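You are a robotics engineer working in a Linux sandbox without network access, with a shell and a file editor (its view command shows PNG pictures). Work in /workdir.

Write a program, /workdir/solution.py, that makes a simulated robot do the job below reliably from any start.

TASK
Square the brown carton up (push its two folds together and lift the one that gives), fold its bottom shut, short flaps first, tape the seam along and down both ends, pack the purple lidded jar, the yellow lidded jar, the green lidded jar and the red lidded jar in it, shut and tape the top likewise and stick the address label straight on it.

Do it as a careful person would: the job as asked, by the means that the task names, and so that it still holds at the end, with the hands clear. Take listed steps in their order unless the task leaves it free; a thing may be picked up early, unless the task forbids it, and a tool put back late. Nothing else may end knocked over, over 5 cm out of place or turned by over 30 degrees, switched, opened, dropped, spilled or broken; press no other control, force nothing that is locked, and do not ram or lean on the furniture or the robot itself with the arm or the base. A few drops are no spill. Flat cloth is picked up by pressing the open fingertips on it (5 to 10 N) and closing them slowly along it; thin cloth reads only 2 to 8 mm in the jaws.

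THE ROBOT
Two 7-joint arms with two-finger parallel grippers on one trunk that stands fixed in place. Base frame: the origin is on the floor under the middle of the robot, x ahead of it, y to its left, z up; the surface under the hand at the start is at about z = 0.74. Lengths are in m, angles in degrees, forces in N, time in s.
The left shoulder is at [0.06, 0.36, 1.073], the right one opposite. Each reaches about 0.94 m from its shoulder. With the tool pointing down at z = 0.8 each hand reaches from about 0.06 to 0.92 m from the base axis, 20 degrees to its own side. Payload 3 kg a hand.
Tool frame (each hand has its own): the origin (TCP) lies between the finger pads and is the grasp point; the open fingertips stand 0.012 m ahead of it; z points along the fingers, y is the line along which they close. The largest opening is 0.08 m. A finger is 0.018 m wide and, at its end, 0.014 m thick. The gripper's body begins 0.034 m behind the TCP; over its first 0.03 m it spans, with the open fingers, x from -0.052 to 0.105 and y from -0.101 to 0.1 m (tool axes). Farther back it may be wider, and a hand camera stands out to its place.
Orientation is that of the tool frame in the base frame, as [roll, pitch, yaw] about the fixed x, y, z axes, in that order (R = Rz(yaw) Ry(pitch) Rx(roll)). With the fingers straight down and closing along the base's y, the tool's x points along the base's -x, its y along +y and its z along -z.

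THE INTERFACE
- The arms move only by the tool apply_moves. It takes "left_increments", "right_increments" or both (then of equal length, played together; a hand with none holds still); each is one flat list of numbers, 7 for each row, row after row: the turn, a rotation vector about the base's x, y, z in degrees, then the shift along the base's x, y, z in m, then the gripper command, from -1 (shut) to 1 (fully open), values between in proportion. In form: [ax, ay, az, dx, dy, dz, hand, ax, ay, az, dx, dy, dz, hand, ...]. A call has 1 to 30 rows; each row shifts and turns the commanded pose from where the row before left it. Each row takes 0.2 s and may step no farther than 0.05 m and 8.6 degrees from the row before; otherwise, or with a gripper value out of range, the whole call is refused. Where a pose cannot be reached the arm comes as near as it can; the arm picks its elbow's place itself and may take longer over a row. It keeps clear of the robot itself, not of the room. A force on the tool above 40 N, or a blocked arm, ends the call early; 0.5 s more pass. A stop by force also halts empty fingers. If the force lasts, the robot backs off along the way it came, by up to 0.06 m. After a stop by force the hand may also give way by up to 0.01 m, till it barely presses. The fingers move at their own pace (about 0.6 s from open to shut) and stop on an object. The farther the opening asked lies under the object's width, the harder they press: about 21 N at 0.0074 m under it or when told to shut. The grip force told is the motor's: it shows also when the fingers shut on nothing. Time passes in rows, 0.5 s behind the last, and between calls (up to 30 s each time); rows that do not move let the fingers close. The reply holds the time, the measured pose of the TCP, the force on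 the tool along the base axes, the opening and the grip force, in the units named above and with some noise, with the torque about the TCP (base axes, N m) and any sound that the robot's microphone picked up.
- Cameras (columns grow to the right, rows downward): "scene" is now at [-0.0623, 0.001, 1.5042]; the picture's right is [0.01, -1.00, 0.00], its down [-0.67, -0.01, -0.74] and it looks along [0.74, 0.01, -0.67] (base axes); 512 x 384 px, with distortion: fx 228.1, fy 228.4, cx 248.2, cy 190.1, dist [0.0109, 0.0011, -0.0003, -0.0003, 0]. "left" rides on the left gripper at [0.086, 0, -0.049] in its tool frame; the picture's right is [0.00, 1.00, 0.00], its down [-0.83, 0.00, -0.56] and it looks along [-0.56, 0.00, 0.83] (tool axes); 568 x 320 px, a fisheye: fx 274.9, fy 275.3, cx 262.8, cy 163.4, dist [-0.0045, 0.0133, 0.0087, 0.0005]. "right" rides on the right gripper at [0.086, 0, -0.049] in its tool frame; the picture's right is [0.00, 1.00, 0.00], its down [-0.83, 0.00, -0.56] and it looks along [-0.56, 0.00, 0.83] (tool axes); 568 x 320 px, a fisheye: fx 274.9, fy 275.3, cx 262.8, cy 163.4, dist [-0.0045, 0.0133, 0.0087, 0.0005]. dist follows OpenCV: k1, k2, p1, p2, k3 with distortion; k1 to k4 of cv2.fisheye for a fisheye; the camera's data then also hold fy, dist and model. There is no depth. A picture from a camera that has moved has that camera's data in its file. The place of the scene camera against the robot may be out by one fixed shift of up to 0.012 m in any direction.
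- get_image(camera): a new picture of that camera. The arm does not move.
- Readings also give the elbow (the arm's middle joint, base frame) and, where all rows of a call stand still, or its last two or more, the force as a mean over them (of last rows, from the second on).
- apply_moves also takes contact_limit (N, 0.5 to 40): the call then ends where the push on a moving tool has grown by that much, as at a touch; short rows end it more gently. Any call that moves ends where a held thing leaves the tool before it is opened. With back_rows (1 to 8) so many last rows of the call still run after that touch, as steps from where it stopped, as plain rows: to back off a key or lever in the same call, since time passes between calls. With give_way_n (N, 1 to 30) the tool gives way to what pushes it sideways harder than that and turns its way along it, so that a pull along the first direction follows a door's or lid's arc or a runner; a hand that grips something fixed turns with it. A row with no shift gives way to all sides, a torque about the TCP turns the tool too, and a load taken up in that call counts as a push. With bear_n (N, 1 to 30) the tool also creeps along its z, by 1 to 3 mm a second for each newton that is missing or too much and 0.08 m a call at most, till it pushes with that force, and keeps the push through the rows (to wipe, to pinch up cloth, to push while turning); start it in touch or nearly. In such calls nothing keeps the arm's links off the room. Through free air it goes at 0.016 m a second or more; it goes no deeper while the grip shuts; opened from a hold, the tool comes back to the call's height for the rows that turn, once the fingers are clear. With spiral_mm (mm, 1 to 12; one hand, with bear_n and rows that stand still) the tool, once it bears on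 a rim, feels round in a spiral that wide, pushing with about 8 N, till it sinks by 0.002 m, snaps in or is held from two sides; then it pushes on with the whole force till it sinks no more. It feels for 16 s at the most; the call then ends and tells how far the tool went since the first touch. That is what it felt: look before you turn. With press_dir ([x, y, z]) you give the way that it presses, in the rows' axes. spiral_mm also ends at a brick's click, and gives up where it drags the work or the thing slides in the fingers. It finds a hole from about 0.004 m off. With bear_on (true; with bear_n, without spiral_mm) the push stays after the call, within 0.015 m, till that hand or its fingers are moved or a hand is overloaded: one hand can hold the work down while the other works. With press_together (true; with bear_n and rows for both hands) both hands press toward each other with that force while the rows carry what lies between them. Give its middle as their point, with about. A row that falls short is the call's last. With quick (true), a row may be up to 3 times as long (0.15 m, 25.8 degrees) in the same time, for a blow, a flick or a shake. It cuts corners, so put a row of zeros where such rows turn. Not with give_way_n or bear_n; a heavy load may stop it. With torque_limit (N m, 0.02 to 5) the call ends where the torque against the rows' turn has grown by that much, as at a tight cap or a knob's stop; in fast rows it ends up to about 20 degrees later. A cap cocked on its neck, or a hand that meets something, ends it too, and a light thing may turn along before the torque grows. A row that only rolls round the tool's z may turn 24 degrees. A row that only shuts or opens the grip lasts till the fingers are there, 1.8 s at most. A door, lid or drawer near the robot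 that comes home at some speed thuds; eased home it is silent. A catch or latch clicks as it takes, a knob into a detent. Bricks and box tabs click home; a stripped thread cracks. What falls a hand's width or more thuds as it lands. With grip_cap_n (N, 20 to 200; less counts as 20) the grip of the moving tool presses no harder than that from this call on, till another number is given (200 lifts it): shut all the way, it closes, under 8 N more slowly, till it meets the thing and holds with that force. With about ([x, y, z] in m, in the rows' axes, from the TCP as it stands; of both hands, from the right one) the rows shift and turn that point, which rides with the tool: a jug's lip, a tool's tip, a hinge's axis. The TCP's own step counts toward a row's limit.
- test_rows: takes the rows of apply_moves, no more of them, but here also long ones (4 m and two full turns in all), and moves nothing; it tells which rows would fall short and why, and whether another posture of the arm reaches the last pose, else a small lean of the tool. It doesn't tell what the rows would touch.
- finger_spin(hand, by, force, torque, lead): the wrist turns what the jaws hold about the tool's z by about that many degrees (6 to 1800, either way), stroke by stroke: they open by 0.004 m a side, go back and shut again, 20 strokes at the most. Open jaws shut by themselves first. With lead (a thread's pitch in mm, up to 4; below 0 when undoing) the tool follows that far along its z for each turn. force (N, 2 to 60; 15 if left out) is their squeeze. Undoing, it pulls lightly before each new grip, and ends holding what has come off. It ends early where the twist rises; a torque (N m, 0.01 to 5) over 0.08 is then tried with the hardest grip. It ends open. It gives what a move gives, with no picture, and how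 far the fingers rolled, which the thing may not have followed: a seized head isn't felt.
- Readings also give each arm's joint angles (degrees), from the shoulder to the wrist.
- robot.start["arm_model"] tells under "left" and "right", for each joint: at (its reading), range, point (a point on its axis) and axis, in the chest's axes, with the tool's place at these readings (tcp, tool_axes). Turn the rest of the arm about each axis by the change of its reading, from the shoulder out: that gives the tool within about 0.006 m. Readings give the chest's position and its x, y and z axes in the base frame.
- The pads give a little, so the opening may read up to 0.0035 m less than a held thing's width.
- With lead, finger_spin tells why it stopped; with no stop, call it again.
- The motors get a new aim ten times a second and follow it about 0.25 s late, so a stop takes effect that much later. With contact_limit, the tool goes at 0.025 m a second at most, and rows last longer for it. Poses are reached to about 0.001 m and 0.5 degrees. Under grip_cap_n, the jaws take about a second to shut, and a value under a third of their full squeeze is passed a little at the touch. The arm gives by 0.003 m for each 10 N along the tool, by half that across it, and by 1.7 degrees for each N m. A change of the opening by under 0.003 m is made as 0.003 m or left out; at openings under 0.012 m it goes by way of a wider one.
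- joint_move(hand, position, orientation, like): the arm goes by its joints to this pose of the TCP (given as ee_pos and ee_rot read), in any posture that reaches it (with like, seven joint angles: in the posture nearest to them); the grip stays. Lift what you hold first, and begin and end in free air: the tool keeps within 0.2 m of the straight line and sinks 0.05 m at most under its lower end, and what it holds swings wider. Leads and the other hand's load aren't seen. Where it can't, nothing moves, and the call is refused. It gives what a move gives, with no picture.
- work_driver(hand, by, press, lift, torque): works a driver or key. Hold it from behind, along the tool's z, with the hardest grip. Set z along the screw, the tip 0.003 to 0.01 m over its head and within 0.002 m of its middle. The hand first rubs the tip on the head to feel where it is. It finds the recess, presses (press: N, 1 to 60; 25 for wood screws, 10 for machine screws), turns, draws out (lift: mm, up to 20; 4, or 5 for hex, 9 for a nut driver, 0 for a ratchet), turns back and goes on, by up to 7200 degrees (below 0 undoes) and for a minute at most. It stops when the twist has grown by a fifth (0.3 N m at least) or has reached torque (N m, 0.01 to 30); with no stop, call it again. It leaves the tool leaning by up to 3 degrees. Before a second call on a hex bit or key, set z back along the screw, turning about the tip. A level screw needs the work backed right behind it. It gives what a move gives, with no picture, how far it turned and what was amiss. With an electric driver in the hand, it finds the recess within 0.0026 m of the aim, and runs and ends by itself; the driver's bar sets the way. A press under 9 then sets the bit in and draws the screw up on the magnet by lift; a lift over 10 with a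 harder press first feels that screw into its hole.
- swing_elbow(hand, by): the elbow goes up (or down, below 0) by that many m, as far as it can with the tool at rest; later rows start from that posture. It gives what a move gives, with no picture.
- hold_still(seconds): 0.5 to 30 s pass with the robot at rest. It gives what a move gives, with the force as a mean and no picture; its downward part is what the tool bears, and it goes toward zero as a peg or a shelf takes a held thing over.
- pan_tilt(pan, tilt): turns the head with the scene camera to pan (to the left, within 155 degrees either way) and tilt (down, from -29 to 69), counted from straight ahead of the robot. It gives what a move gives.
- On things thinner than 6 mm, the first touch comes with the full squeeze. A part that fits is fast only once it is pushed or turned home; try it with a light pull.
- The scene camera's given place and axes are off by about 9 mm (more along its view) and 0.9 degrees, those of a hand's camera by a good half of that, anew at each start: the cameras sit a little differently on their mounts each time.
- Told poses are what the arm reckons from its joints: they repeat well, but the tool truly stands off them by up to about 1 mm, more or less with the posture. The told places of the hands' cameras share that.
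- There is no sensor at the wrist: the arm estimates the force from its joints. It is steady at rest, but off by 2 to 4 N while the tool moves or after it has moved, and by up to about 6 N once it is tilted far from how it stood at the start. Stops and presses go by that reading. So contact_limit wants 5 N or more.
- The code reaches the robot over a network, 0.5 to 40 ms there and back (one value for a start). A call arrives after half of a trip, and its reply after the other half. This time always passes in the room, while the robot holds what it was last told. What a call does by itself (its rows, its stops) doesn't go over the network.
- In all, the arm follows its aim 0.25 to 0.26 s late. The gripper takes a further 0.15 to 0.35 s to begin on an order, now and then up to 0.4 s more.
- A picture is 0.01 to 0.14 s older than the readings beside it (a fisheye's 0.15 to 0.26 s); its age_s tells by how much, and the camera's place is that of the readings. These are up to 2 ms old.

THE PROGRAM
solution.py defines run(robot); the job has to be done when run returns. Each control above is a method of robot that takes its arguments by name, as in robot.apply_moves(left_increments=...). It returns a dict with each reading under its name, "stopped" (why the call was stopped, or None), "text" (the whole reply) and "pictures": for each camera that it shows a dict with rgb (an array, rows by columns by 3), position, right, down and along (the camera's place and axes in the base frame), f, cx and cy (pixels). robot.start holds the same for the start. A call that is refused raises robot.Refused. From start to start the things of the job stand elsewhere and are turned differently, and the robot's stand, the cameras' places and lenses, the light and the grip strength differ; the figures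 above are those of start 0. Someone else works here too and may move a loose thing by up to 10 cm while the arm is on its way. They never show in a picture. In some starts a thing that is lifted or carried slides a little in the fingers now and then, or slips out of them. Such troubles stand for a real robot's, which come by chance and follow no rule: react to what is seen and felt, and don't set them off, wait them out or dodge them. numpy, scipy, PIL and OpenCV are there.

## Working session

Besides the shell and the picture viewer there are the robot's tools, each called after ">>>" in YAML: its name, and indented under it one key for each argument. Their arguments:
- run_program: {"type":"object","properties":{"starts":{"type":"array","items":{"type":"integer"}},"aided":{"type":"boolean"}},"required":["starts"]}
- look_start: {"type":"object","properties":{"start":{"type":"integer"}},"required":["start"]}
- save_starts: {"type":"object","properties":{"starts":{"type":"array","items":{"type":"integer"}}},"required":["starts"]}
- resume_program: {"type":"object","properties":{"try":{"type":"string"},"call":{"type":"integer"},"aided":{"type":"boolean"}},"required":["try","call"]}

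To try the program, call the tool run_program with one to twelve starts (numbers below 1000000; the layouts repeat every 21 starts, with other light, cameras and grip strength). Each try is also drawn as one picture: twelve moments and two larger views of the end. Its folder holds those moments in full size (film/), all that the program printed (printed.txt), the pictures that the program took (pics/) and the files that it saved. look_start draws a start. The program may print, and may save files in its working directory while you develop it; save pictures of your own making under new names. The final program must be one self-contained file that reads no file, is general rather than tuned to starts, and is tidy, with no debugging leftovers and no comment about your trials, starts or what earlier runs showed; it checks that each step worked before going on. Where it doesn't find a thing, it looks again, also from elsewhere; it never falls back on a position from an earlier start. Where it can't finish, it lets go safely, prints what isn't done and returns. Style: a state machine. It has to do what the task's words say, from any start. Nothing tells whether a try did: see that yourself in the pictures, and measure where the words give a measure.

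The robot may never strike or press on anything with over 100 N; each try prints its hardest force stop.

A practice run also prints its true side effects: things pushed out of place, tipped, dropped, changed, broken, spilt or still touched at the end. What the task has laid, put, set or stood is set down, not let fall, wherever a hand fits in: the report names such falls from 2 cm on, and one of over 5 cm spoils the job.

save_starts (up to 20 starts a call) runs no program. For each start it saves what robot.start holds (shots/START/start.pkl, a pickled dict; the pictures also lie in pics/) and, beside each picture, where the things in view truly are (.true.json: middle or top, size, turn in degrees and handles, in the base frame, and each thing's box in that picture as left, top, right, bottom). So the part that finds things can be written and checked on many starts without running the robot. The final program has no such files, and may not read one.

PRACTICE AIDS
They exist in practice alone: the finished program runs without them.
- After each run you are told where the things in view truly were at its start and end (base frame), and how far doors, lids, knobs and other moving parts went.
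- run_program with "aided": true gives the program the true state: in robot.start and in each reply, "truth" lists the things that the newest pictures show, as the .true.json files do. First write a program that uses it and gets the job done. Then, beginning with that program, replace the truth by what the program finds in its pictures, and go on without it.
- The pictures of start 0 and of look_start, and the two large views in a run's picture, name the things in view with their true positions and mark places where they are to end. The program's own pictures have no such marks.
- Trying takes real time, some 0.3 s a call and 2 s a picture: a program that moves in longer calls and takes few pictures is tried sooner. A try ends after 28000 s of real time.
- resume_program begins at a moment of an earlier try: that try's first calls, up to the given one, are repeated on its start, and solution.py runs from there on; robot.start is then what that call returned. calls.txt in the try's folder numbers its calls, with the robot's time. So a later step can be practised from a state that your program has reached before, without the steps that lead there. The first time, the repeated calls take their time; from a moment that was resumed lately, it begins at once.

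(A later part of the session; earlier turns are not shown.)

```bash
cd /workdir && cat src/a_base.py
```

```text
"""Erects a flat carton, tapes its bottom, packs four jars, tapes its top and labels it."""
import collections
import contextlib
import functools
import itertools
import math

import cv2
import numpy as np
from scipy.optimize import least_squares
from scipy.spatial.transform import Rotation

# ---------------------------------------------------------------- geometry

X, Y, Z = np.eye(3)
HANDS = ("left", "right")
SIDE = {"left": 1, "right": -1}
OPEN, SHUT = 1.0, -1.0

TABLE = 0.74            # height of the table top
TIP = 0.012             # the fingertips stand this far ahead of the TCP
FINGER_HALF = 0.009     # half the width of a finger
FINGER_THICK = 0.014
WRIST = 0.207           # from the TCP to the wrist
UPRIGHT_REACH = 0.788   # from the shoulder, with the fingers straight down
SHOULDER = {h: np.array([0.06, SIDE[h] * 0.36, 1.073]) for h in HANDS}


def vec(*values):
    return np.array(values, float)


def unit(v):
    return np.asarray(v, float) / np.linalg.norm(v)


def sind(angle):
    return math.sin(math.radians(angle))


def cosd(angle):
    return math.cos(math.radians(angle))


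def rot(axis, angle):
    return Rotation.from_rotvec(unit(axis) * math.radians(angle)).as_matrix()


def heading(angle):
    return vec(cosd(angle), sind(angle), 0)


def level(point, z):
    return vec(point[0], point[1], z)


def frame(z, x):
    """Tool orientation with the fingers along z and the camera toward x."""
    z = unit(z)
    x = unit(x - z * np.dot(x, z))
    return np.column_stack([x, np.cross(z, x), z])


def leaning(outward, lean):
    """Fingers down, with the hand leaning to the side that its camera is on."""
    return frame(-Z * cosd(lean) - outward * sind(lean), outward)


def between(a, b, share):
    return (1 - share) * np.asarray(a, float) + share * np.asarray(b, float)


def of(hand, value):
    """A hand's value out of a pair for left and right, or the one value that both share."""
    return value if np.isscalar(value) else value[HANDS.index(hand)]


def opening(gap):
    """The gripper command for a gap between the fingers."""
    return gap / 0.04 - 1


DOWN = frame(-Z, -X)


class Setback(Exception):
    """A step did not have its effect."""


# ---------------------------------------------------------------- arms


class Arms:
    """Moves the hands through waypoints (position, orientation, grip); None keeps a value."""

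    def __init__(self, robot):
        self.robot = robot
        self.reading = dict(robot.start)
        self.aim = {h: self.pose(h) for h in HANDS}
        self.grip = {h: float(np.clip(opening(self.gap(h)), SHUT, OPEN)) for h in HANDS}
        self.sounds = []

    def pose(self, hand):
        turn = Rotation.from_euler("xyz", self.reading[hand + "_ee_rot"], degrees=True)
        return vec(*self.reading[hand + "_ee_pos"]), turn.as_matrix()

    def force(self, hand):
        return vec(*self.reading[hand + "_wrist_force"])

    def torque(self, hand):
        return vec(*self.reading[hand + "_wrist_torque"])

    def gap(self, hand):
        return self.reading[hand + "_finger_gap"]

    def holds(self, hand, width):
        return self.grip[hand] == SHUT and -min(0.005, width / 2) < self.gap(hand) - width < 0.012

    def call(self, control, **arguments):
        try:
            reply = getattr(self.robot, control)(**arguments)
        except self.robot.Refused as refusal:
            raise Setback(str(refusal)) from refusal
        self.reading.update(reply)
        self.sounds += [line for line in reply["text"].splitlines() if line.startswith("heard")]
        return reply

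    def heard(self, sound):
        return any(sound in line for line in self.sounds)

    def wait(self, seconds):
        self.call("hold_still", seconds=seconds)

    def go(self, left=None, right=None, step=0.04, turn=7.0, **options):
        """Returns True if the hands got through, False if a contact stopped them."""
        paths = {h: [w] if isinstance(w, tuple) else w for h, w in zip(HANDS, (left, right)) if w}
        rows, ends = self._rows(paths, step, turn)
        count = len(next(iter(rows.values())))
        for first in range(0, count, 30):
            part = {h + "_increments": np.ravel(rows[h][first:first + 30]).tolist() for h in rows}
            reply = self.call("apply_moves", **part, **options)
            short = [h for h in rows for line in reply["text"].splitlines()
                     if line.startswith(h) and "reach" in line]
            for h in rows:
                self.grip[h] = rows[h][min(first + 30, count) - 1][6]
            if reply["stopped"] or short:
                for h in rows:
                    self.aim[h] = self.pose(h)
                if reply["stopped"] and "contact_limit" in options:
                    return False
                raise Setback(reply["stopped"] or f"the {short[0]} hand fell short of its aim")
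        for h in rows:
            self.aim[h] = ends[h][:2]
        return True

    def _rows(self, paths, step, turn):
        rows = {h: [] for h in paths}
        now = {h: (*self.aim[h], self.grip[h]) for h in paths}
        for i in range(max(map(len, paths.values()))):
            legs, count = {}, 1
            for h, path in paths.items():
                given = (path[i] if i < len(path) else ()) + (None,) * 3
                goal = tuple(old if new is None else new for old, new in zip(now[h], given))
                shift = goal[0] - now[h][0]
                spin = Rotation.from_matrix(goal[1] @ now[h][1].T).as_rotvec(degrees=True)
                count = max(count, math.ceil(np.linalg.norm(shift) / step - 1e-6),
                            math.ceil(np.linalg.norm(spin) / turn - 1e-6))
                legs[h], now[h] = (spin, shift), goal
            for h, (spin, shift) in legs.items():
                rows[h] += [[*(spin / count), *(shift / count), float(now[h][2])]] * count
        return rows, now

    def move(self, hand, path, **options):
        return self.go(**{hand: path}, **options)

    def both(self, path_of, **options):
        return self.go(**{h: path_of(h) for h in HANDS}, **options)

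    def shifted(self, hand, by):
        return (self.aim[hand][0] + by,)

    def bear_down(self, hand, path, force, **options):
        """Follows the path at whatever height keeps up the push."""
        self.move(hand, path, bear_n=force, press_dir=[0, 0, -1], **options)
        position, tool = self.aim[hand]
        self.aim[hand] = (level(position, self.pose(hand)[0][2]), tool)

    def realign(self, hand):
        """A free hand rests on its aim; where the reckoned aim has drifted off, the reading replaces it."""
        position, tool = self.pose(hand)[0], self.aim[hand][1]
        if np.linalg.norm(position - self.aim[hand][0]) > 0.002:
            self.aim[hand] = (position, tool)

    def set_grip(self, hand, grip):
        self.move(hand, [(None, None, grip)] * 4)

    def swing(self, hand, position, orientation, like):
        """Goes by the joints, into the posture nearest to `like`."""
        angles = Rotation.from_matrix(orientation).as_euler("xyz", degrees=True)
        reply = self.call("joint_move", hand=hand, position=position.tolist(),
                          orientation=angles.tolist(), like=list(like))
        self.aim[hand] = self.pose(hand) if reply["stopped"] else (position, orientation)
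        if reply["stopped"]:
            raise Setback(reply["stopped"])


# ---------------------------------------------------------------- the things

CARD = 0.0036           # thickness of the board
HALF_LENGTH = 0.0968    # from the carton's middle to a short flap's hinge
HALF_WIDTH = 0.0718     # from the carton's middle to a long flap's hinge
WALL = 0.101
FLAP = 0.07
FLAPS = ("left", "right", "near", "far")
SPLAYED, FOLDED = -40, 25     # flaps that rest beyond these angles count as bent out or in
LONG_FLAP = {"left": "left", "right": "right"}      # the flaps that each hand works
SHORT_FLAP = {"left": "near", "right": "far"}


class Flat:
    """The carton on its side; the middle of its lowest long wall is at `middle`."""

    def __init__(self, middle, yaw, angle=2.0):
        self.middle, self.yaw, self.angle = level(middle, 0), yaw, angle
        self.turn = rot(Z, yaw)

    def at(self, x, y, z):
        """x runs along the tube from the bottom flaps to the top flaps, y toward the left fold."""
        return self.middle + self.turn @ vec(x, y, z)


class Carton:
    """The standing carton: u runs along its seam, away from the robot, and v to the left of it."""

    def __init__(self, middle, yaw, upright, skew=0.0, flaps=None, shut=False):
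        self.yaw, self.upright, self.skew, self.shut = yaw, upright, skew, shut
        self.lid = level(middle, TABLE + WALL + CARD + (0 if upright else 0.0687))
        self.u, self.v = heading(yaw), heading(yaw + 90)
        self.flaps = flaps or dict.fromkeys(FLAPS, 0.0)

    def at(self, u, v, z):
        """A point measured from the middle of the shut upper face."""
        return self.lid + u * self.u + v * self.v + z * Z

    def locate(self, point):
        return (point - self.lid) @ self.u, (point - self.lid) @ self.v

    def contains(self, point):
        return all(np.abs(self.locate(point)) < (HALF_LENGTH, HALF_WIDTH))

    def hinge(self, flap):
        """The middle of an upper flap's hinge, and the way outward from its wall."""
        outward = {"left": self.v, "right": -self.v, "far": self.u, "near": -self.u}[flap]
        if flap in ("left", "right"):
            return self.lid + HALF_WIDTH * outward - CARD / 2 * Z, outward
        return self.lid + HALF_LENGTH * outward - 1.5 * CARD * Z, outward

    def on_flap(self, flap, angle, radius, face, lean, clear=0.0):
        """Fingertip on the outer (+1) or inner (-1) face of a flap; angles count inward from upright."""
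        hinge, outward = self.hinge(flap)
        along = cosd(angle) * Z - sind(angle) * outward
        normal = cosd(angle) * outward + sind(angle) * Z
        tool = leaning(outward, lean)
        return hinge + radius * along + face * (0.011 + clear) * normal - 0.003 * tool[:, 2], tool

    def at_rim(self, flap, angle, lap, lean):
        """The finger's side against the free edge of a splayed flap, its tip `lap` below that edge."""
        hinge, outward = self.hinge(flap)
        tool = leaning(outward, lean)
        rim = hinge + FLAP * (cosd(angle) * Z - sind(angle) * outward)
        return rim + (FINGER_HALF + 0.0015) * tool[:, 0] + (lap - TIP) * tool[:, 2], tool


class Gun:
    """The tape gun, placed by its handle's middle; x runs to its nose, and z is up while it lies on its plate."""

    def __init__(self, handle, yaw, pitch=0.0, roll=0.0):
        self.handle, self.pitch, self.roll = handle, pitch, roll
        self.yaw = (yaw + 145) % 360 - 145      # counted the way round that the wrist can follow
        self.turn = rot(Z, yaw) @ rot(Y, pitch) @ rot(X, roll)
        self.quarters = (round(roll / 90) + 1) % 4 - 1      # 0: on its plate, 2: on its roll, else on edge

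    def at(self, point):
        return self.handle + self.turn @ point

    def near(self, other, distance, angle):
        return (np.linalg.norm(self.at(GUN_HOLD) - other.at(GUN_HOLD)) < distance
                and abs(self.yaw - other.yaw) < angle)


GUN_HOLD = vec(0.043, 0, -0.003)       # points of the tape gun
GUN_WAIST = vec(0.012, 0, 0)
GUN_TAIL = vec(-0.043, 0, 0)
GUN_ROLL = vec(0.1265, 0.028, 0)
GUN_ROLLER = vec(0.232, -0.033, 0)
GUN_NOSE = vec(0.2445, -0.033, -0.029)
GUN_PLATE = vec(*[(x, y, -0.028) for x, y in ((0.054, 0.039), (0.159, 0.039), (0.239, -0.032), (0.234, -0.041),
                                              (0.157, -0.027), (0.054, -0.017), (0.054, 0.039))])
ROLL_RADIUS, ROLLER_RADIUS = 0.054, 0.0125
HANDLE = vec(0.12, 0.022, 0.034)
GUN_WEIGHT = 3.7
LID_RADIUS, JAR_HEIGHT = 0.025, 0.064
BOARD_TOP, FEEDER_TOP = TABLE + 0.01, TABLE + 0.075
JARS = ("purple", "yellow", "green", "red")
LABEL_LENGTH, LABEL_WIDTH = 0.114, 0.076
```

```bash
cd /workdir && sed -n 1,460p src/c_job.py
```

```text
# ---------------------------------------------------------------- the job

# Where the carton stands, bottom up and upright, to have both ends of its seam in reach of the tape gun:
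# its middle's distance from the table's front edge, its y and the seam's heading.
WORK_SPOT = {False: (0.103, -0.064, -6.0), True: (0.09, -0.075, -4.0)}
OVERHEAD = 1.05         # the TCP clears all things at this height
SQUARE = 72.0           # walls that rest at this angle are pushed square by their flaps

GUN_DROOP = 16.0        # the gun sags in the fingers by this angle when it is lifted
ROLLER_PUSH = 7.5       # the tape sticks under this force
AT_WALL = HALF_LENGTH + CARD / 2 + ROLLER_RADIUS    # where the roller touches an end wall
# How far ahead of its resting place and how high the handle's end goes while the gun's nose trails on the table.
TRAIL = ((0.2, 0.335), (0.08, 0.305), (-0.01, 0.277), (-0.09, 0.22), (-0.12, 0.16), (-0.09, 0.09), (0, 0.03))

JAR_PINCH = 0.013       # the fingers take this much of a lid, so that the hand stays above the carton's rim
LID_HOLD = 0.024        # a fallen jar is held this far from its middle,
LID_LEAN = 15.0         # with the hand leaning toward its lid
JAR_PLACES = dict(zip(JARS, ((-0.04, -0.031), (-0.04, 0.031), (0.033, -0.031), (0.033, 0.031))))
RIGHT_ASIDE = (vec(0.55, -0.33, 1.0), DOWN)

LABEL_PINCH = 0.014
LABEL_PLACE = (-0.004, -0.028)

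# Where the hands look from, as x, y, z and a turn about the vertical, and the middle and reach of their searches.
SURVEY = ((0.52, 0.3, 1.03, 0), (0.62, 0.24, 0.93, 70), (0.56, 0.33, 0.88, 0), (0.62, 0.42, 0.93, -70),
          (0.6, 0.2, 1.03, -20))
GUN_VIEWS = ((0.6, -0.42, 1.0, 0), (0.66, -0.45, 1.08, 40), (0.47, -0.4, 1.08, 0), (0.72, -0.26, 1.1, 0),
             (0.76, -0.28, 1.04, 70))
JAR_VIEWS = ((0.68, 0.24, 0.98, 0), (0.6, 0.4, 1.0, 0), (0.7, 0.3, 1.06, -50), (0.66, 0.1, 1.06, 0))
LABEL_VIEWS = ((0.66, -0.29, 0.98, 0), (0.66, -0.36, 1.06, 0), (0.7, -0.2, 1.06, 0))
JAR_AREA = (vec(0.76, 0.29, 0), 0.28)
LABEL_AREA = (vec(0.82, -0.29, FEEDER_TOP), 0.15)

# Joint angles that tell joint_move which of the arm's postures to take.
PLAIN_POSTURE = {"left": (-20, 15, 0, 110, 0, 55, -20), "right": (10, 15, 0, 110, 0, 55, 10)}
CLASP_POSTURE = {"left": (10, 52, 12, 86, 61, 62, -130), "right": (-11, 33, 21, 121, 90, 43, -148)}
PINCH_POSTURE = (65, 54, -7, 116, -118, 80, 84)
JAR_POSTURE = (-4, 40, 1, 119, 96, 71, 21)
LABEL_POSTURE = (-50, 57, 58, 108, -135, 25, 10)

PATIENCE = {"take_stock": 36, "recover": 12, "seize_gun": 15}     # visits to a state per stage of the job

Load = collections.namedtuple("Load", "name hand width origin")


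class Job:
    """The state machine: each state is a method that does one step and names the next state."""

    def __init__(self, robot):
        self.arms = Arms(robot)
        self.eyes = Eyes(self.arms)
        self.state, self.visits = "survey", collections.Counter()
        self.edge = self.flat = self.carton = None
        self.gun = self.gun_home = self.load = self.jar_foot = None
        self.jut = self.hanging = 0.0
        self.gun_astray = self.taped = self.labelled = False
        self.packed = []

    def work(self):
        while self.state != "done":
            try:
                self.state = self.step()
            except Setback as trouble:
                print(f"Setback in {self.state}: {trouble}")
                self.state = "done" if self.state == "give_up" else "recover"

    def step(self):
        stage = (self.state, self.carton is not None and self.carton.upright, len(self.packed))
        self.visits[stage] += 1
        if self.visits[stage] > PATIENCE.get(self.state, 6):
            return "give_up"
        return getattr(self, self.state)()

    def recover(self):
        """Goes on with what a hand still holds, or else clears the hands and looks at how things stand."""
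        arms, load = self.arms, self.load
        arms.wait(1)
        if load is None or not arms.holds(load.hand, load.width):
            self.load = None
            self.withdraw()
            return "take_stock" if self.carton else "size_up" if self.edge else "survey"
        with contextlib.suppress(Setback):
            arms.move(load.hand, arms.shifted(load.hand, 0.12 * Z), step=0.015)
        if load.name.split()[0] in JARS:
            arms.go(left=(vec(0.6, 0.25, 0.98),), step=0.025)
            self.hover("right")
            arms.go(right=RIGHT_ASIDE)
            return "put_jar"
        if load.name != "tape gun":
            return {"carton": "stand_carton", "fallen jar": "stand_jar", "stray gun": "bring_gun"}[load.name]
        u, v = self.carton.locate(arms.aim["right"][0])
        if v > -0.2:
            arms.go(right=self.nose_down(self.carton.at(max(u, -0.14), -0.2, 0), 0.19), step=0.025)
        return "return_gun"

    def withdraw(self):
        arms = self.arms
        arms.both(lambda h: [(None, None, min(OPEN, opening(arms.gap(h) + 0.012)))] * 4)
        for hand in HANDS:
            position, tool = arms.aim[hand]
            clear = position - 0.04 * tool[:, 2]
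            if position[2] < OVERHEAD - 0.03:
                with contextlib.suppress(Setback):      # a stretched arm rises as far as it can
                    arms.move(hand, [(clear,), (level(clear, OVERHEAD),)], step=0.02)
        for hand in HANDS:
            arms.swing(hand, vec(0.52, SIDE[hand] * 0.3, OVERHEAD), DOWN, PLAIN_POSTURE[hand])

    def give_up(self):
        upright = self.carton is not None and self.carton.upright
        steps = {"squaring the carton up": self.carton is not None,
                 "shutting and taping the bottom": upright or self.taped,
                 **{f"packing the {colour} jar": colour in self.packed for colour in JARS},
                 "shutting and taping the top": upright and self.taped,
                 "putting the tape gun back": not self.gun_astray,
                 "sticking the label on straight": self.labelled}
        print("Not done: " + "; ".join(step for step, done in steps.items() if not done))
        if self.load:
            hand, (position, tool) = self.load.hand, self.load.origin
            self.arms.move(hand, [(position + 0.15 * Z, tool), (position + 0.02 * Z,)], step=0.02)
            self.set_down(position)
        self.withdraw()
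        return "done"

    # ---- holding

    def grasp(self, name, hand, width):
        """Shuts the hand on a thing and lifts it a little, to see that it holds."""
        arms = self.arms
        arms.set_grip(hand, SHUT)
        if not arms.holds(hand, width):
            raise Setback(f"the fingers have not taken the {name}")
        self.load = Load(name, hand, width, arms.aim[hand])
        arms.move(hand, arms.shifted(hand, 0.03 * Z), step=0.01)

    def set_down(self, place):
        """Lowers the load till it is there or stands on something, and lets it go."""
        _, hand, width, _ = self.load
        self.arms.move(hand, (place,), step=0.004, contact_limit=12)
        self.load = None
        self.arms.set_grip(hand, opening(min(0.06, width + 0.026)))

    # ---- looking

    def survey(self):
        """Shows each hand's camera its side of the table from several sides, to learn how it truly sits."""
        arms, views = self.arms, {h: [] for h in HANDS}
        for x, y, z, turn in SURVEY:
            arms.both(lambda h: (vec(x, SIDE[h] * y - 0.03, z), rot(Z, SIDE[h] * turn) @ DOWN, OPEN))
            for view, hand in zip(self.eyes.shoot(*HANDS), HANDS):
                views[hand].append(view)
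        if not all(self.eyes.calibrate(hand, views[hand]) for hand in HANDS):
            raise Setback("the pictures of the table do not agree")
        self.edge = self.eyes.table_edge(views["left"] + views["right"])
        self.flat = Flat(vec(self.edge + 0.17, 0.01, 0), 0.0)
        return "size_up"

    def find(self, name, finder, *viewpoints):
        """Looks from one viewpoint after the other, each the poses of one or both hands, till the thing is seen."""
        arms = self.arms
        for poses in viewpoints:
            arms.go(**{h: [(level(arms.aim[h][0], max(position[2], arms.aim[h][0][2])),), (position, tool, OPEN)]
                       for h, (position, tool) in poses.items()})
            found = finder(self.eyes.shoot(*poses))
            for hand in poses:
                arms.realign(hand)
            if found is not None:
                return found
        raise Setback(f"the {name} is not to be seen")

    def scan(self, name, finder, hand, spots):
        return self.find(name, finder, *({hand: (vec(x, y, z), rot(Z, turn) @ DOWN)} for x, y, z, turn in spots))

    def size_up(self):
        """Looks at the lying carton and names the step that is due."""
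        guess = self.flat
        self.flat = flat = self.find(
            "flat carton", lambda views: self.eyes.flat(views, guess),
            *({h: (guess.at(-0.04, SIDE[h] * 0.13 - 0.06, z), leaning(heading(SIDE[h] * turn), 0)) for h in HANDS}
              for z, turn in ((0.97, 110), (1.08, 130))))
        off = np.abs(flat.middle - self.at_edge().middle)
        if flat.angle < 14:
            return "square_up" if off.max() < 0.013 and abs(flat.yaw) < 5 else "draw_near"
        return "pinch_flap" if off[0] < 0.025 and off[1] < 0.06 and abs(flat.yaw) < 12 else "draw_near"

    def hover(self, *hands):
        """Raises the hands beside the standing carton, their cameras toward it, and finds it."""
        for _ in range(3):
            guess = self.carton
            self.carton = self.find(
                "carton", lambda views: self.eyes.carton(views, guess),
                *({h: (guess.at(-0.03, SIDE[h] * aside, z), leaning(SIDE[h] * guess.v, lean)) for h in hands}
                  for aside, z, lean in ((0.09, 0.14, 5), (0.14, 0.22, 0))))
            if np.linalg.norm(self.carton.lid - guess.lid) < 0.03:
                break
        return self.carton

    def take_stock(self):
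        """Looks at the standing carton and names the step that is due."""
        carton = self.hover(*HANDS)
        long, short = ([carton.flaps[flap] for flap in pair.values()] for pair in (LONG_FLAP, SHORT_FLAP))
        if self.gun_astray:
            return "seize_gun"
        if self.taped:
            return "fetch_label" if carton.upright else "turn_over"
        if carton.shut:
            return "check_tape"
        if carton.upright and len(self.packed) < len(JARS):
            if max(long + short) > SPLAYED:
                return "splay_long" if max(long) > SPLAYED else "splay_short"
            self.packed = [colour for colour in JARS if self.eyes.in_carton(self.eyes.latest, colour, carton)]
            if len(self.packed) < len(JARS):
                return "take_jar"
        if min(long) > FOLDED:
            return "hold_shut"
        if min(short) > FOLDED:
            return "fold_long"
        if max(long) > SPLAYED:
            return "splay_long"
        return "raise_short" if min(short) < -FOLDED else "fold_short"

    def expect(self, flaps, angle):
        self.carton.flaps.update(dict.fromkeys(flaps.values(), angle))
        return "take_stock"

    # ---- squaring up

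    def at_edge(self, angle=2.0):
        return Flat(vec(self.edge + 0.06, 0, 0), 0.0, angle)

    def on_work_spot(self, upright):
        inset, y, yaw = WORK_SPOT[upright]
        return Carton(vec(self.edge + inset, y, 0), yaw, upright)

    def draw_near(self):
        """Slides the lying carton square to the table's edge, till its bottom flaps overhang it."""
        arms, flat, goal = self.arms, self.flat, self.at_edge(self.flat.angle)
        angle = flat.angle if flat.angle > 45 else 2.0
        spot, top = (-0.01, -0.015 - 0.07 * cosd(angle)), TABLE + 2 * CARD + 0.14 * sind(angle) + TIP
        arms.go(left=(vec(0.6, 0.25, 0.97),),
                right=[(flat.at(*spot, top + 0.1), flat.turn @ DOWN, OPEN), (flat.at(*spot, top + 0.011),)])
        arms.go(right=(flat.at(*spot, top - 0.006),), step=0.005)
        arms.go(right=(goal.at(*spot, top - 0.006), DOWN), step=0.015, turn=3)
        self.flat = goal
        return "size_up"

    def square_up(self):
        """Pushes the two folds together and lifts the right one, which gives."""
        arms, flat = self.arms, self.flat

        def left_tip(lean, squeeze):
            tool = flat.turn @ rot(X, -lean) @ DOWN
            return flat.at(0, 0.1237 - squeeze, TABLE - 0.0002) - tool @ vec(0, FINGER_THICK, TIP), tool

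        def right_tip(angle, squeeze):
            height = TABLE + TIP + 0.0013 + 0.14 * (sind(angle) - 0.035)
            return flat.at(0, -0.109 - 0.14 * cosd(angle) + squeeze, height), flat.turn @ DOWN

        arms.go(left=(flat.at(0, 0.125, 0.8), flat.turn @ DOWN, SHUT),
                right=(flat.at(0, -0.265, 0.8), flat.turn @ DOWN, SHUT))
        for left, right, step in ((0.762, 0.762, 0.02), (0.7545, 0.7545, 0.003), (0.7515, 0.7533, 0.001)):
            arms.go(left=(flat.at(0, 0.12, left),), right=(flat.at(0, -0.26, right),), step=step)
        squeeze = 0.0
        for _ in range(12):
            arms.go(left=left_tip(0, squeeze), right=right_tip(2, squeeze), step=0.004)
            push = (arms.force("left") - arms.force("right")) @ flat.turn[:, 1] / 2
            if push > 26:
                break
            squeeze += min(0.005, (29 - push) / 4000)
        for angle, lean, share in ((6, 0, 1), (12, 0, 1), (20, 0, 0.8), (30, 12, 0.5), (42, 19, 0.4), (55, 24, 0.35)):
            arms.go(left=left_tip(lean, squeeze * share), right=right_tip(angle, squeeze * share), step=0.005, turn=2)
        arms.wait(3)
        arms.go(right=[right_tip(angle, 0) for angle in (50, 40, 30, 22)], step=0.01)
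        arms.go(left=arms.shifted("left", flat.turn @ vec(0, 0.02, 0.01)),
                right=arms.shifted("right", flat.turn @ vec(0, -0.03, 0)))
        flat.angle = 22.0
        return "size_up"

    def pinch_flap(self):
        """Takes the carton by its lowest flap, where that overhangs the table."""
        arms, flat = self.arms, self.flat
        pinch, back = flat.at(-0.1055, -0.015, TABLE + CARD / 2), -flat.turn[:, 0]
        arms.go(left=(vec(0.45, 0.1, 0.95), DOWN, opening(0.016)), right=(flat.at(-0.05, -0.28, 0.95), DOWN))
        arms.swing("left", pinch + 0.06 * back + 0.03 * Z, flat.turn @ frame(X, Y), PINCH_POSTURE)
        arms.go(left=(pinch + 0.04 * back,))
        arms.go(left=(pinch,), step=0.015)
        arms.set_grip("left", SHUT)
        if not arms.holds("left", CARD):
            raise Setback("the flap is not between the fingers")
        return "crease" if flat.angle < SQUARE else "upend"

    def crease(self):
        """Bends the walls past square and holds them there, so that they stay square."""
        arms, flat = self.arms, self.flat

        def on_wall(angle):
            if angle < 90:
                return (flat.at(-0.02, -0.112 - 0.14 * cosd(angle), 0.754 + max(0.0, 0.14 * sind(angle) - 0.025)),)
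            return (flat.at(-0.02, -0.110 - 0.11 * cosd(angle), 0.754 + 0.11 * sind(angle) + (angle - 90) / 20000),)

        arms.go(right=[(flat.at(-0.02, -0.27, 0.92), flat.turn @ DOWN, SHUT), (flat.at(-0.02, -0.26, 0.775),)])
        arms.go(right=[on_wall(angle) for angle in (20, 30, 42, 55, 70, 85, 100, 112, 125, 132)], step=0.015)
        arms.wait(25)
        arms.go(right=[on_wall(angle) for angle in (120, 100, 80, 70)], step=0.03)
        flat.angle = 86.0
        flat.angle = self.find("opened carton", lambda views: self.eyes.flat(views, flat),
                               *({"right": (flat.at(-0.04, y, z), leaning(heading(-110), 0))}
                                 for y, z in ((-0.16, 1.05), (-0.25, 1.0)))).angle
        return "crease" if flat.angle < SQUARE else "upend"

    def upend(self):
        """Swings the carton up, till it hangs from the flap."""
        arms, flat = self.arms, self.flat
        pinch, tool = arms.aim["left"]
        ahead, across = flat.turn[:, 0], flat.turn[:, 1]
        arms.go(right=(vec(0.55, -0.44, 1.0), DOWN))
        self.grasp("carton", "left", CARD)
        arms.go(left=[(pinch + 0.06 * sind(a) * ahead + (0.04 + 0.226 * sind(a)) * Z, rot(across, a) @ tool)
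                      for a in range(0, 91, 15)])
        return "stand_carton"

    def stand_carton(self):
        """Stands the carton, bottom up, on the work spot."""
        carton = self.on_work_spot(upright=False)
        place = carton.at(0.007, -HALF_WIDTH, 0.0572)
        self.arms.go(left=(place + 0.04 * Z, frame(-Z, -carton.u)))
        self.arms.go(left=(place + 0.015 * Z,), step=0.01)
        self.carton = carton
        self.set_down(place)
        return "take_stock"

    # ---- flaps

    def press_flaps(self, flaps, angles, radius, face, lean, grip, step=0.015):
        """Takes both hands' fingertips along with their flaps; a pair gives left's and right's value."""
        self.arms.both(lambda h: [self.carton.on_flap(flaps[h], of(h, a), radius, face, of(h, lean)) + (grip,)
                                  for a in angles], step=step)

    def over_flaps(self, goal_of, grip):
        """Brings both hands over their goals beside the flaps, well apart on the way, and lowers them."""
        carton = self.carton

        def path(hand):
            position, tool = goal_of(hand)
            above = level(position, carton.lid[2] + 0.11)
            away = level(position - carton.lid, 0)
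            wide = above + max(0.0, 0.125 - np.linalg.norm(away)) * unit(away)
            return [(wide, tool, grip), (above,)]

        self.arms.both(path)
        self.arms.both(goal_of, step=0.02)

    def bend_out(self, flaps, lean, last_lean, farthest):
        carton = self.carton
        self.over_flaps(lambda h: carton.on_flap(flaps[h], max(0, carton.flaps[flaps[h]]),
                                                 0.055, -1, of(h, lean), 0.005), SHUT)
        for angle, share in ((-20, 0.25), (-45, 0.75), (-70, 1), (-90, 1)):
            self.press_flaps(flaps, (angle + 10, angle), 0.052, -1, between(lean, last_lean, share), SHUT)
        self.press_flaps(flaps, [between((-90, -90), farthest, 0.5), farthest], 0.052, -1, last_lean, SHUT)
        self.arms.wait(8)
        self.press_flaps(flaps, (-90, -70, -45), 0.052, -1, last_lean, SHUT, step=0.02)

    def splay_long(self):
        """Bends the long flaps outward, out of the way of the short ones and of the hand that packs."""
        upright = self.carton.upright
        self.bend_out(LONG_FLAP, (20, 20), (0, 0), (-118, -118) if upright else (-90, -90))
        return self.expect(LONG_FLAP, -70 if upright else -52)

    def splay_short(self):
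        self.bend_out(SHORT_FLAP, (26, 8), (22, 0), (-125, -102))
        return self.expect(SHORT_FLAP, -65)

    def beside(self, flap, lean):
        """Where a finger can come down outside a splayed flap without meeting it."""
        position, tool = self.carton.at_rim(flap, -78, 0.036, lean)
        return position + (0.012 + 0.036 * sind(max(lean, 0))) * self.carton.hinge(flap)[1], tool

    def catch(self, flap, lean, last_lean):
        """The path on which a finger comes from outside against a splayed flap's edge and raises it."""
        return [self.carton.at_rim(flap, angle, lap, between(lean, last_lean, share))
                for angle, lap, share in ((-78, 0.036, 0), (-66, 0.034, 0), (-55, 0.031, 0.15), (-42, 0.027, 0.4),
                                          (-30, 0.023, 0.7), (-15, 0.018, 1))]

    def raise_short(self):
        lean = (20, -14)
        self.over_flaps(lambda h: self.beside(SHORT_FLAP[h], of(h, lean)), SHUT)
        self.arms.both(lambda h: self.catch(SHORT_FLAP[h], of(h, lean), of(h, (24, 4))), step=0.01)
        self.press_flaps(SHORT_FLAP, (0, 20), 0.052, 1, (27, 7), SHUT, step=0.01)
        self.press_flaps(SHORT_FLAP, (35, 50), 0.052, 1, (34, 10), SHUT, step=0.01)
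        self.arms.wait(3)
        self.press_flaps(SHORT_FLAP, (30, 10, -10), 0.055, 1, (28, 6), SHUT)
        return self.expect(SHORT_FLAP, 6)

    def fold_short(self):
        """Open fingers, held square, also push the carton square; the hands lean out to keep the wrists apart."""
        grip = opening(0.06)
        self.over_flaps(lambda h: self.carton.on_flap(SHORT_FLAP[h], min(0, self.carton.flaps[SHORT_FLAP[h]]),
                                                      0.057, 1, of(h, (22, 1)), 0.012), grip)
        for angles, radius, lean in (((10, 20, 33), 0.052, (28, 8)), ((45, 58, 70), 0.05, (37, 13)),
                                     ((82,), 0.048, (39, 15)), ((92, 100), 0.045, (40, 16))):
            self.press_flaps(SHORT_FLAP, angles, radius, 1, lean, grip, step=0.01)
        self.arms.wait(8)
        self.press_flaps(SHORT_FLAP, (75, 50), 0.05, 1, (38, 13), grip, step=0.02)
        return self.expect(SHORT_FLAP, 55)

    def fold_one(self, hand, most_lean):
        arms, carton, flap = self.arms, self.carton, LONG_FLAP[hand]
        start, tool = self.beside(flap, 14)
        arms.move(hand, (level(start, carton.lid[2] + 0.08), tool, SHUT))
        arms.move(hand, (start,), step=0.02)
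        arms.move(hand, self.catch(flap, 14, 14), step=0.01)
        for angle, radius, share in ((0, 0.055, 0.4), (24, 0.05, 0.6), (36, 0.05, 0.72), (50, 0.048, 0.86),
                                     (65, 0.046, 1), (80, 0.045, 1), (90, 0.045, 1)):
            arms.move(hand, carton.on_flap(flap, angle, radius, 1, share * most_lean), step=0.008)

    def fold_long(self):
        """One hand holds both short flaps down while the other folds a long one onto them."""
        arms, carton = self.arms, self.carton
        tool = leaning(-carton.v, 3)
        arms.go(left=(carton.at(0, 0.16, 0.12),), right=(carton.at(0, -0.052, 0.08), tool, OPEN))
        arms.go(right=(carton.at(0, -0.052, 0.001),), step=0.008)
        self.fold_one("left", 38)
        arms.go(right=(carton.at(0, -0.072, 0.07),))
        self.fold_one("right", 34)
        arms.wait(10)
        self.press_flaps(LONG_FLAP, (70, 50), 0.045, 1, 34, SHUT, step=0.02)
        return self.expect(LONG_FLAP, 45)

    # ---- taping

    def press_down(self, hand, force, most):
        """Lowers a hand that is about to touch till it bears down with that force."""
        arms = self.arms
        rest, depth = arms.force(hand)[2], 0.0
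        while depth < most:
            missing = force - (arms.force(hand)[2] - rest)
            if missing < 2:
                return
            stride = min(0.008, missing / 1800)
            depth += stride
            arms.move(hand, arms.shifted(hand, -stride * Z), step=0.004)
        if arms.force(hand)[2] - rest < force / 2:
            raise Setback("nothing is under the hand")

    def hold_shut(self):
        """The left hand presses both long flaps down, a finger on each, and so also holds the carton in place."""
        arms, carton = self.arms, self.carton
        tool = leaning(-carton.u, 20)
        arms.go(left=[(carton.at(-0.06, 0.05, 0.12), None, OPEN), (carton.at(-0.06, 0, 0.085), tool)],
                right=[(carton.at(-0.03, -0.25, 0.14),), (level(vec(0.6, -0.42, 0), 1.0), DOWN)])
        arms.go(left=(carton.at(-0.06, 0, 0.02),), step=0.008)
        self.press_down("left", 20, 0.03)
        return "take_gun"

    def find_gun(self):
        views = []

        def finder(latest):
            views.extend(latest)
```

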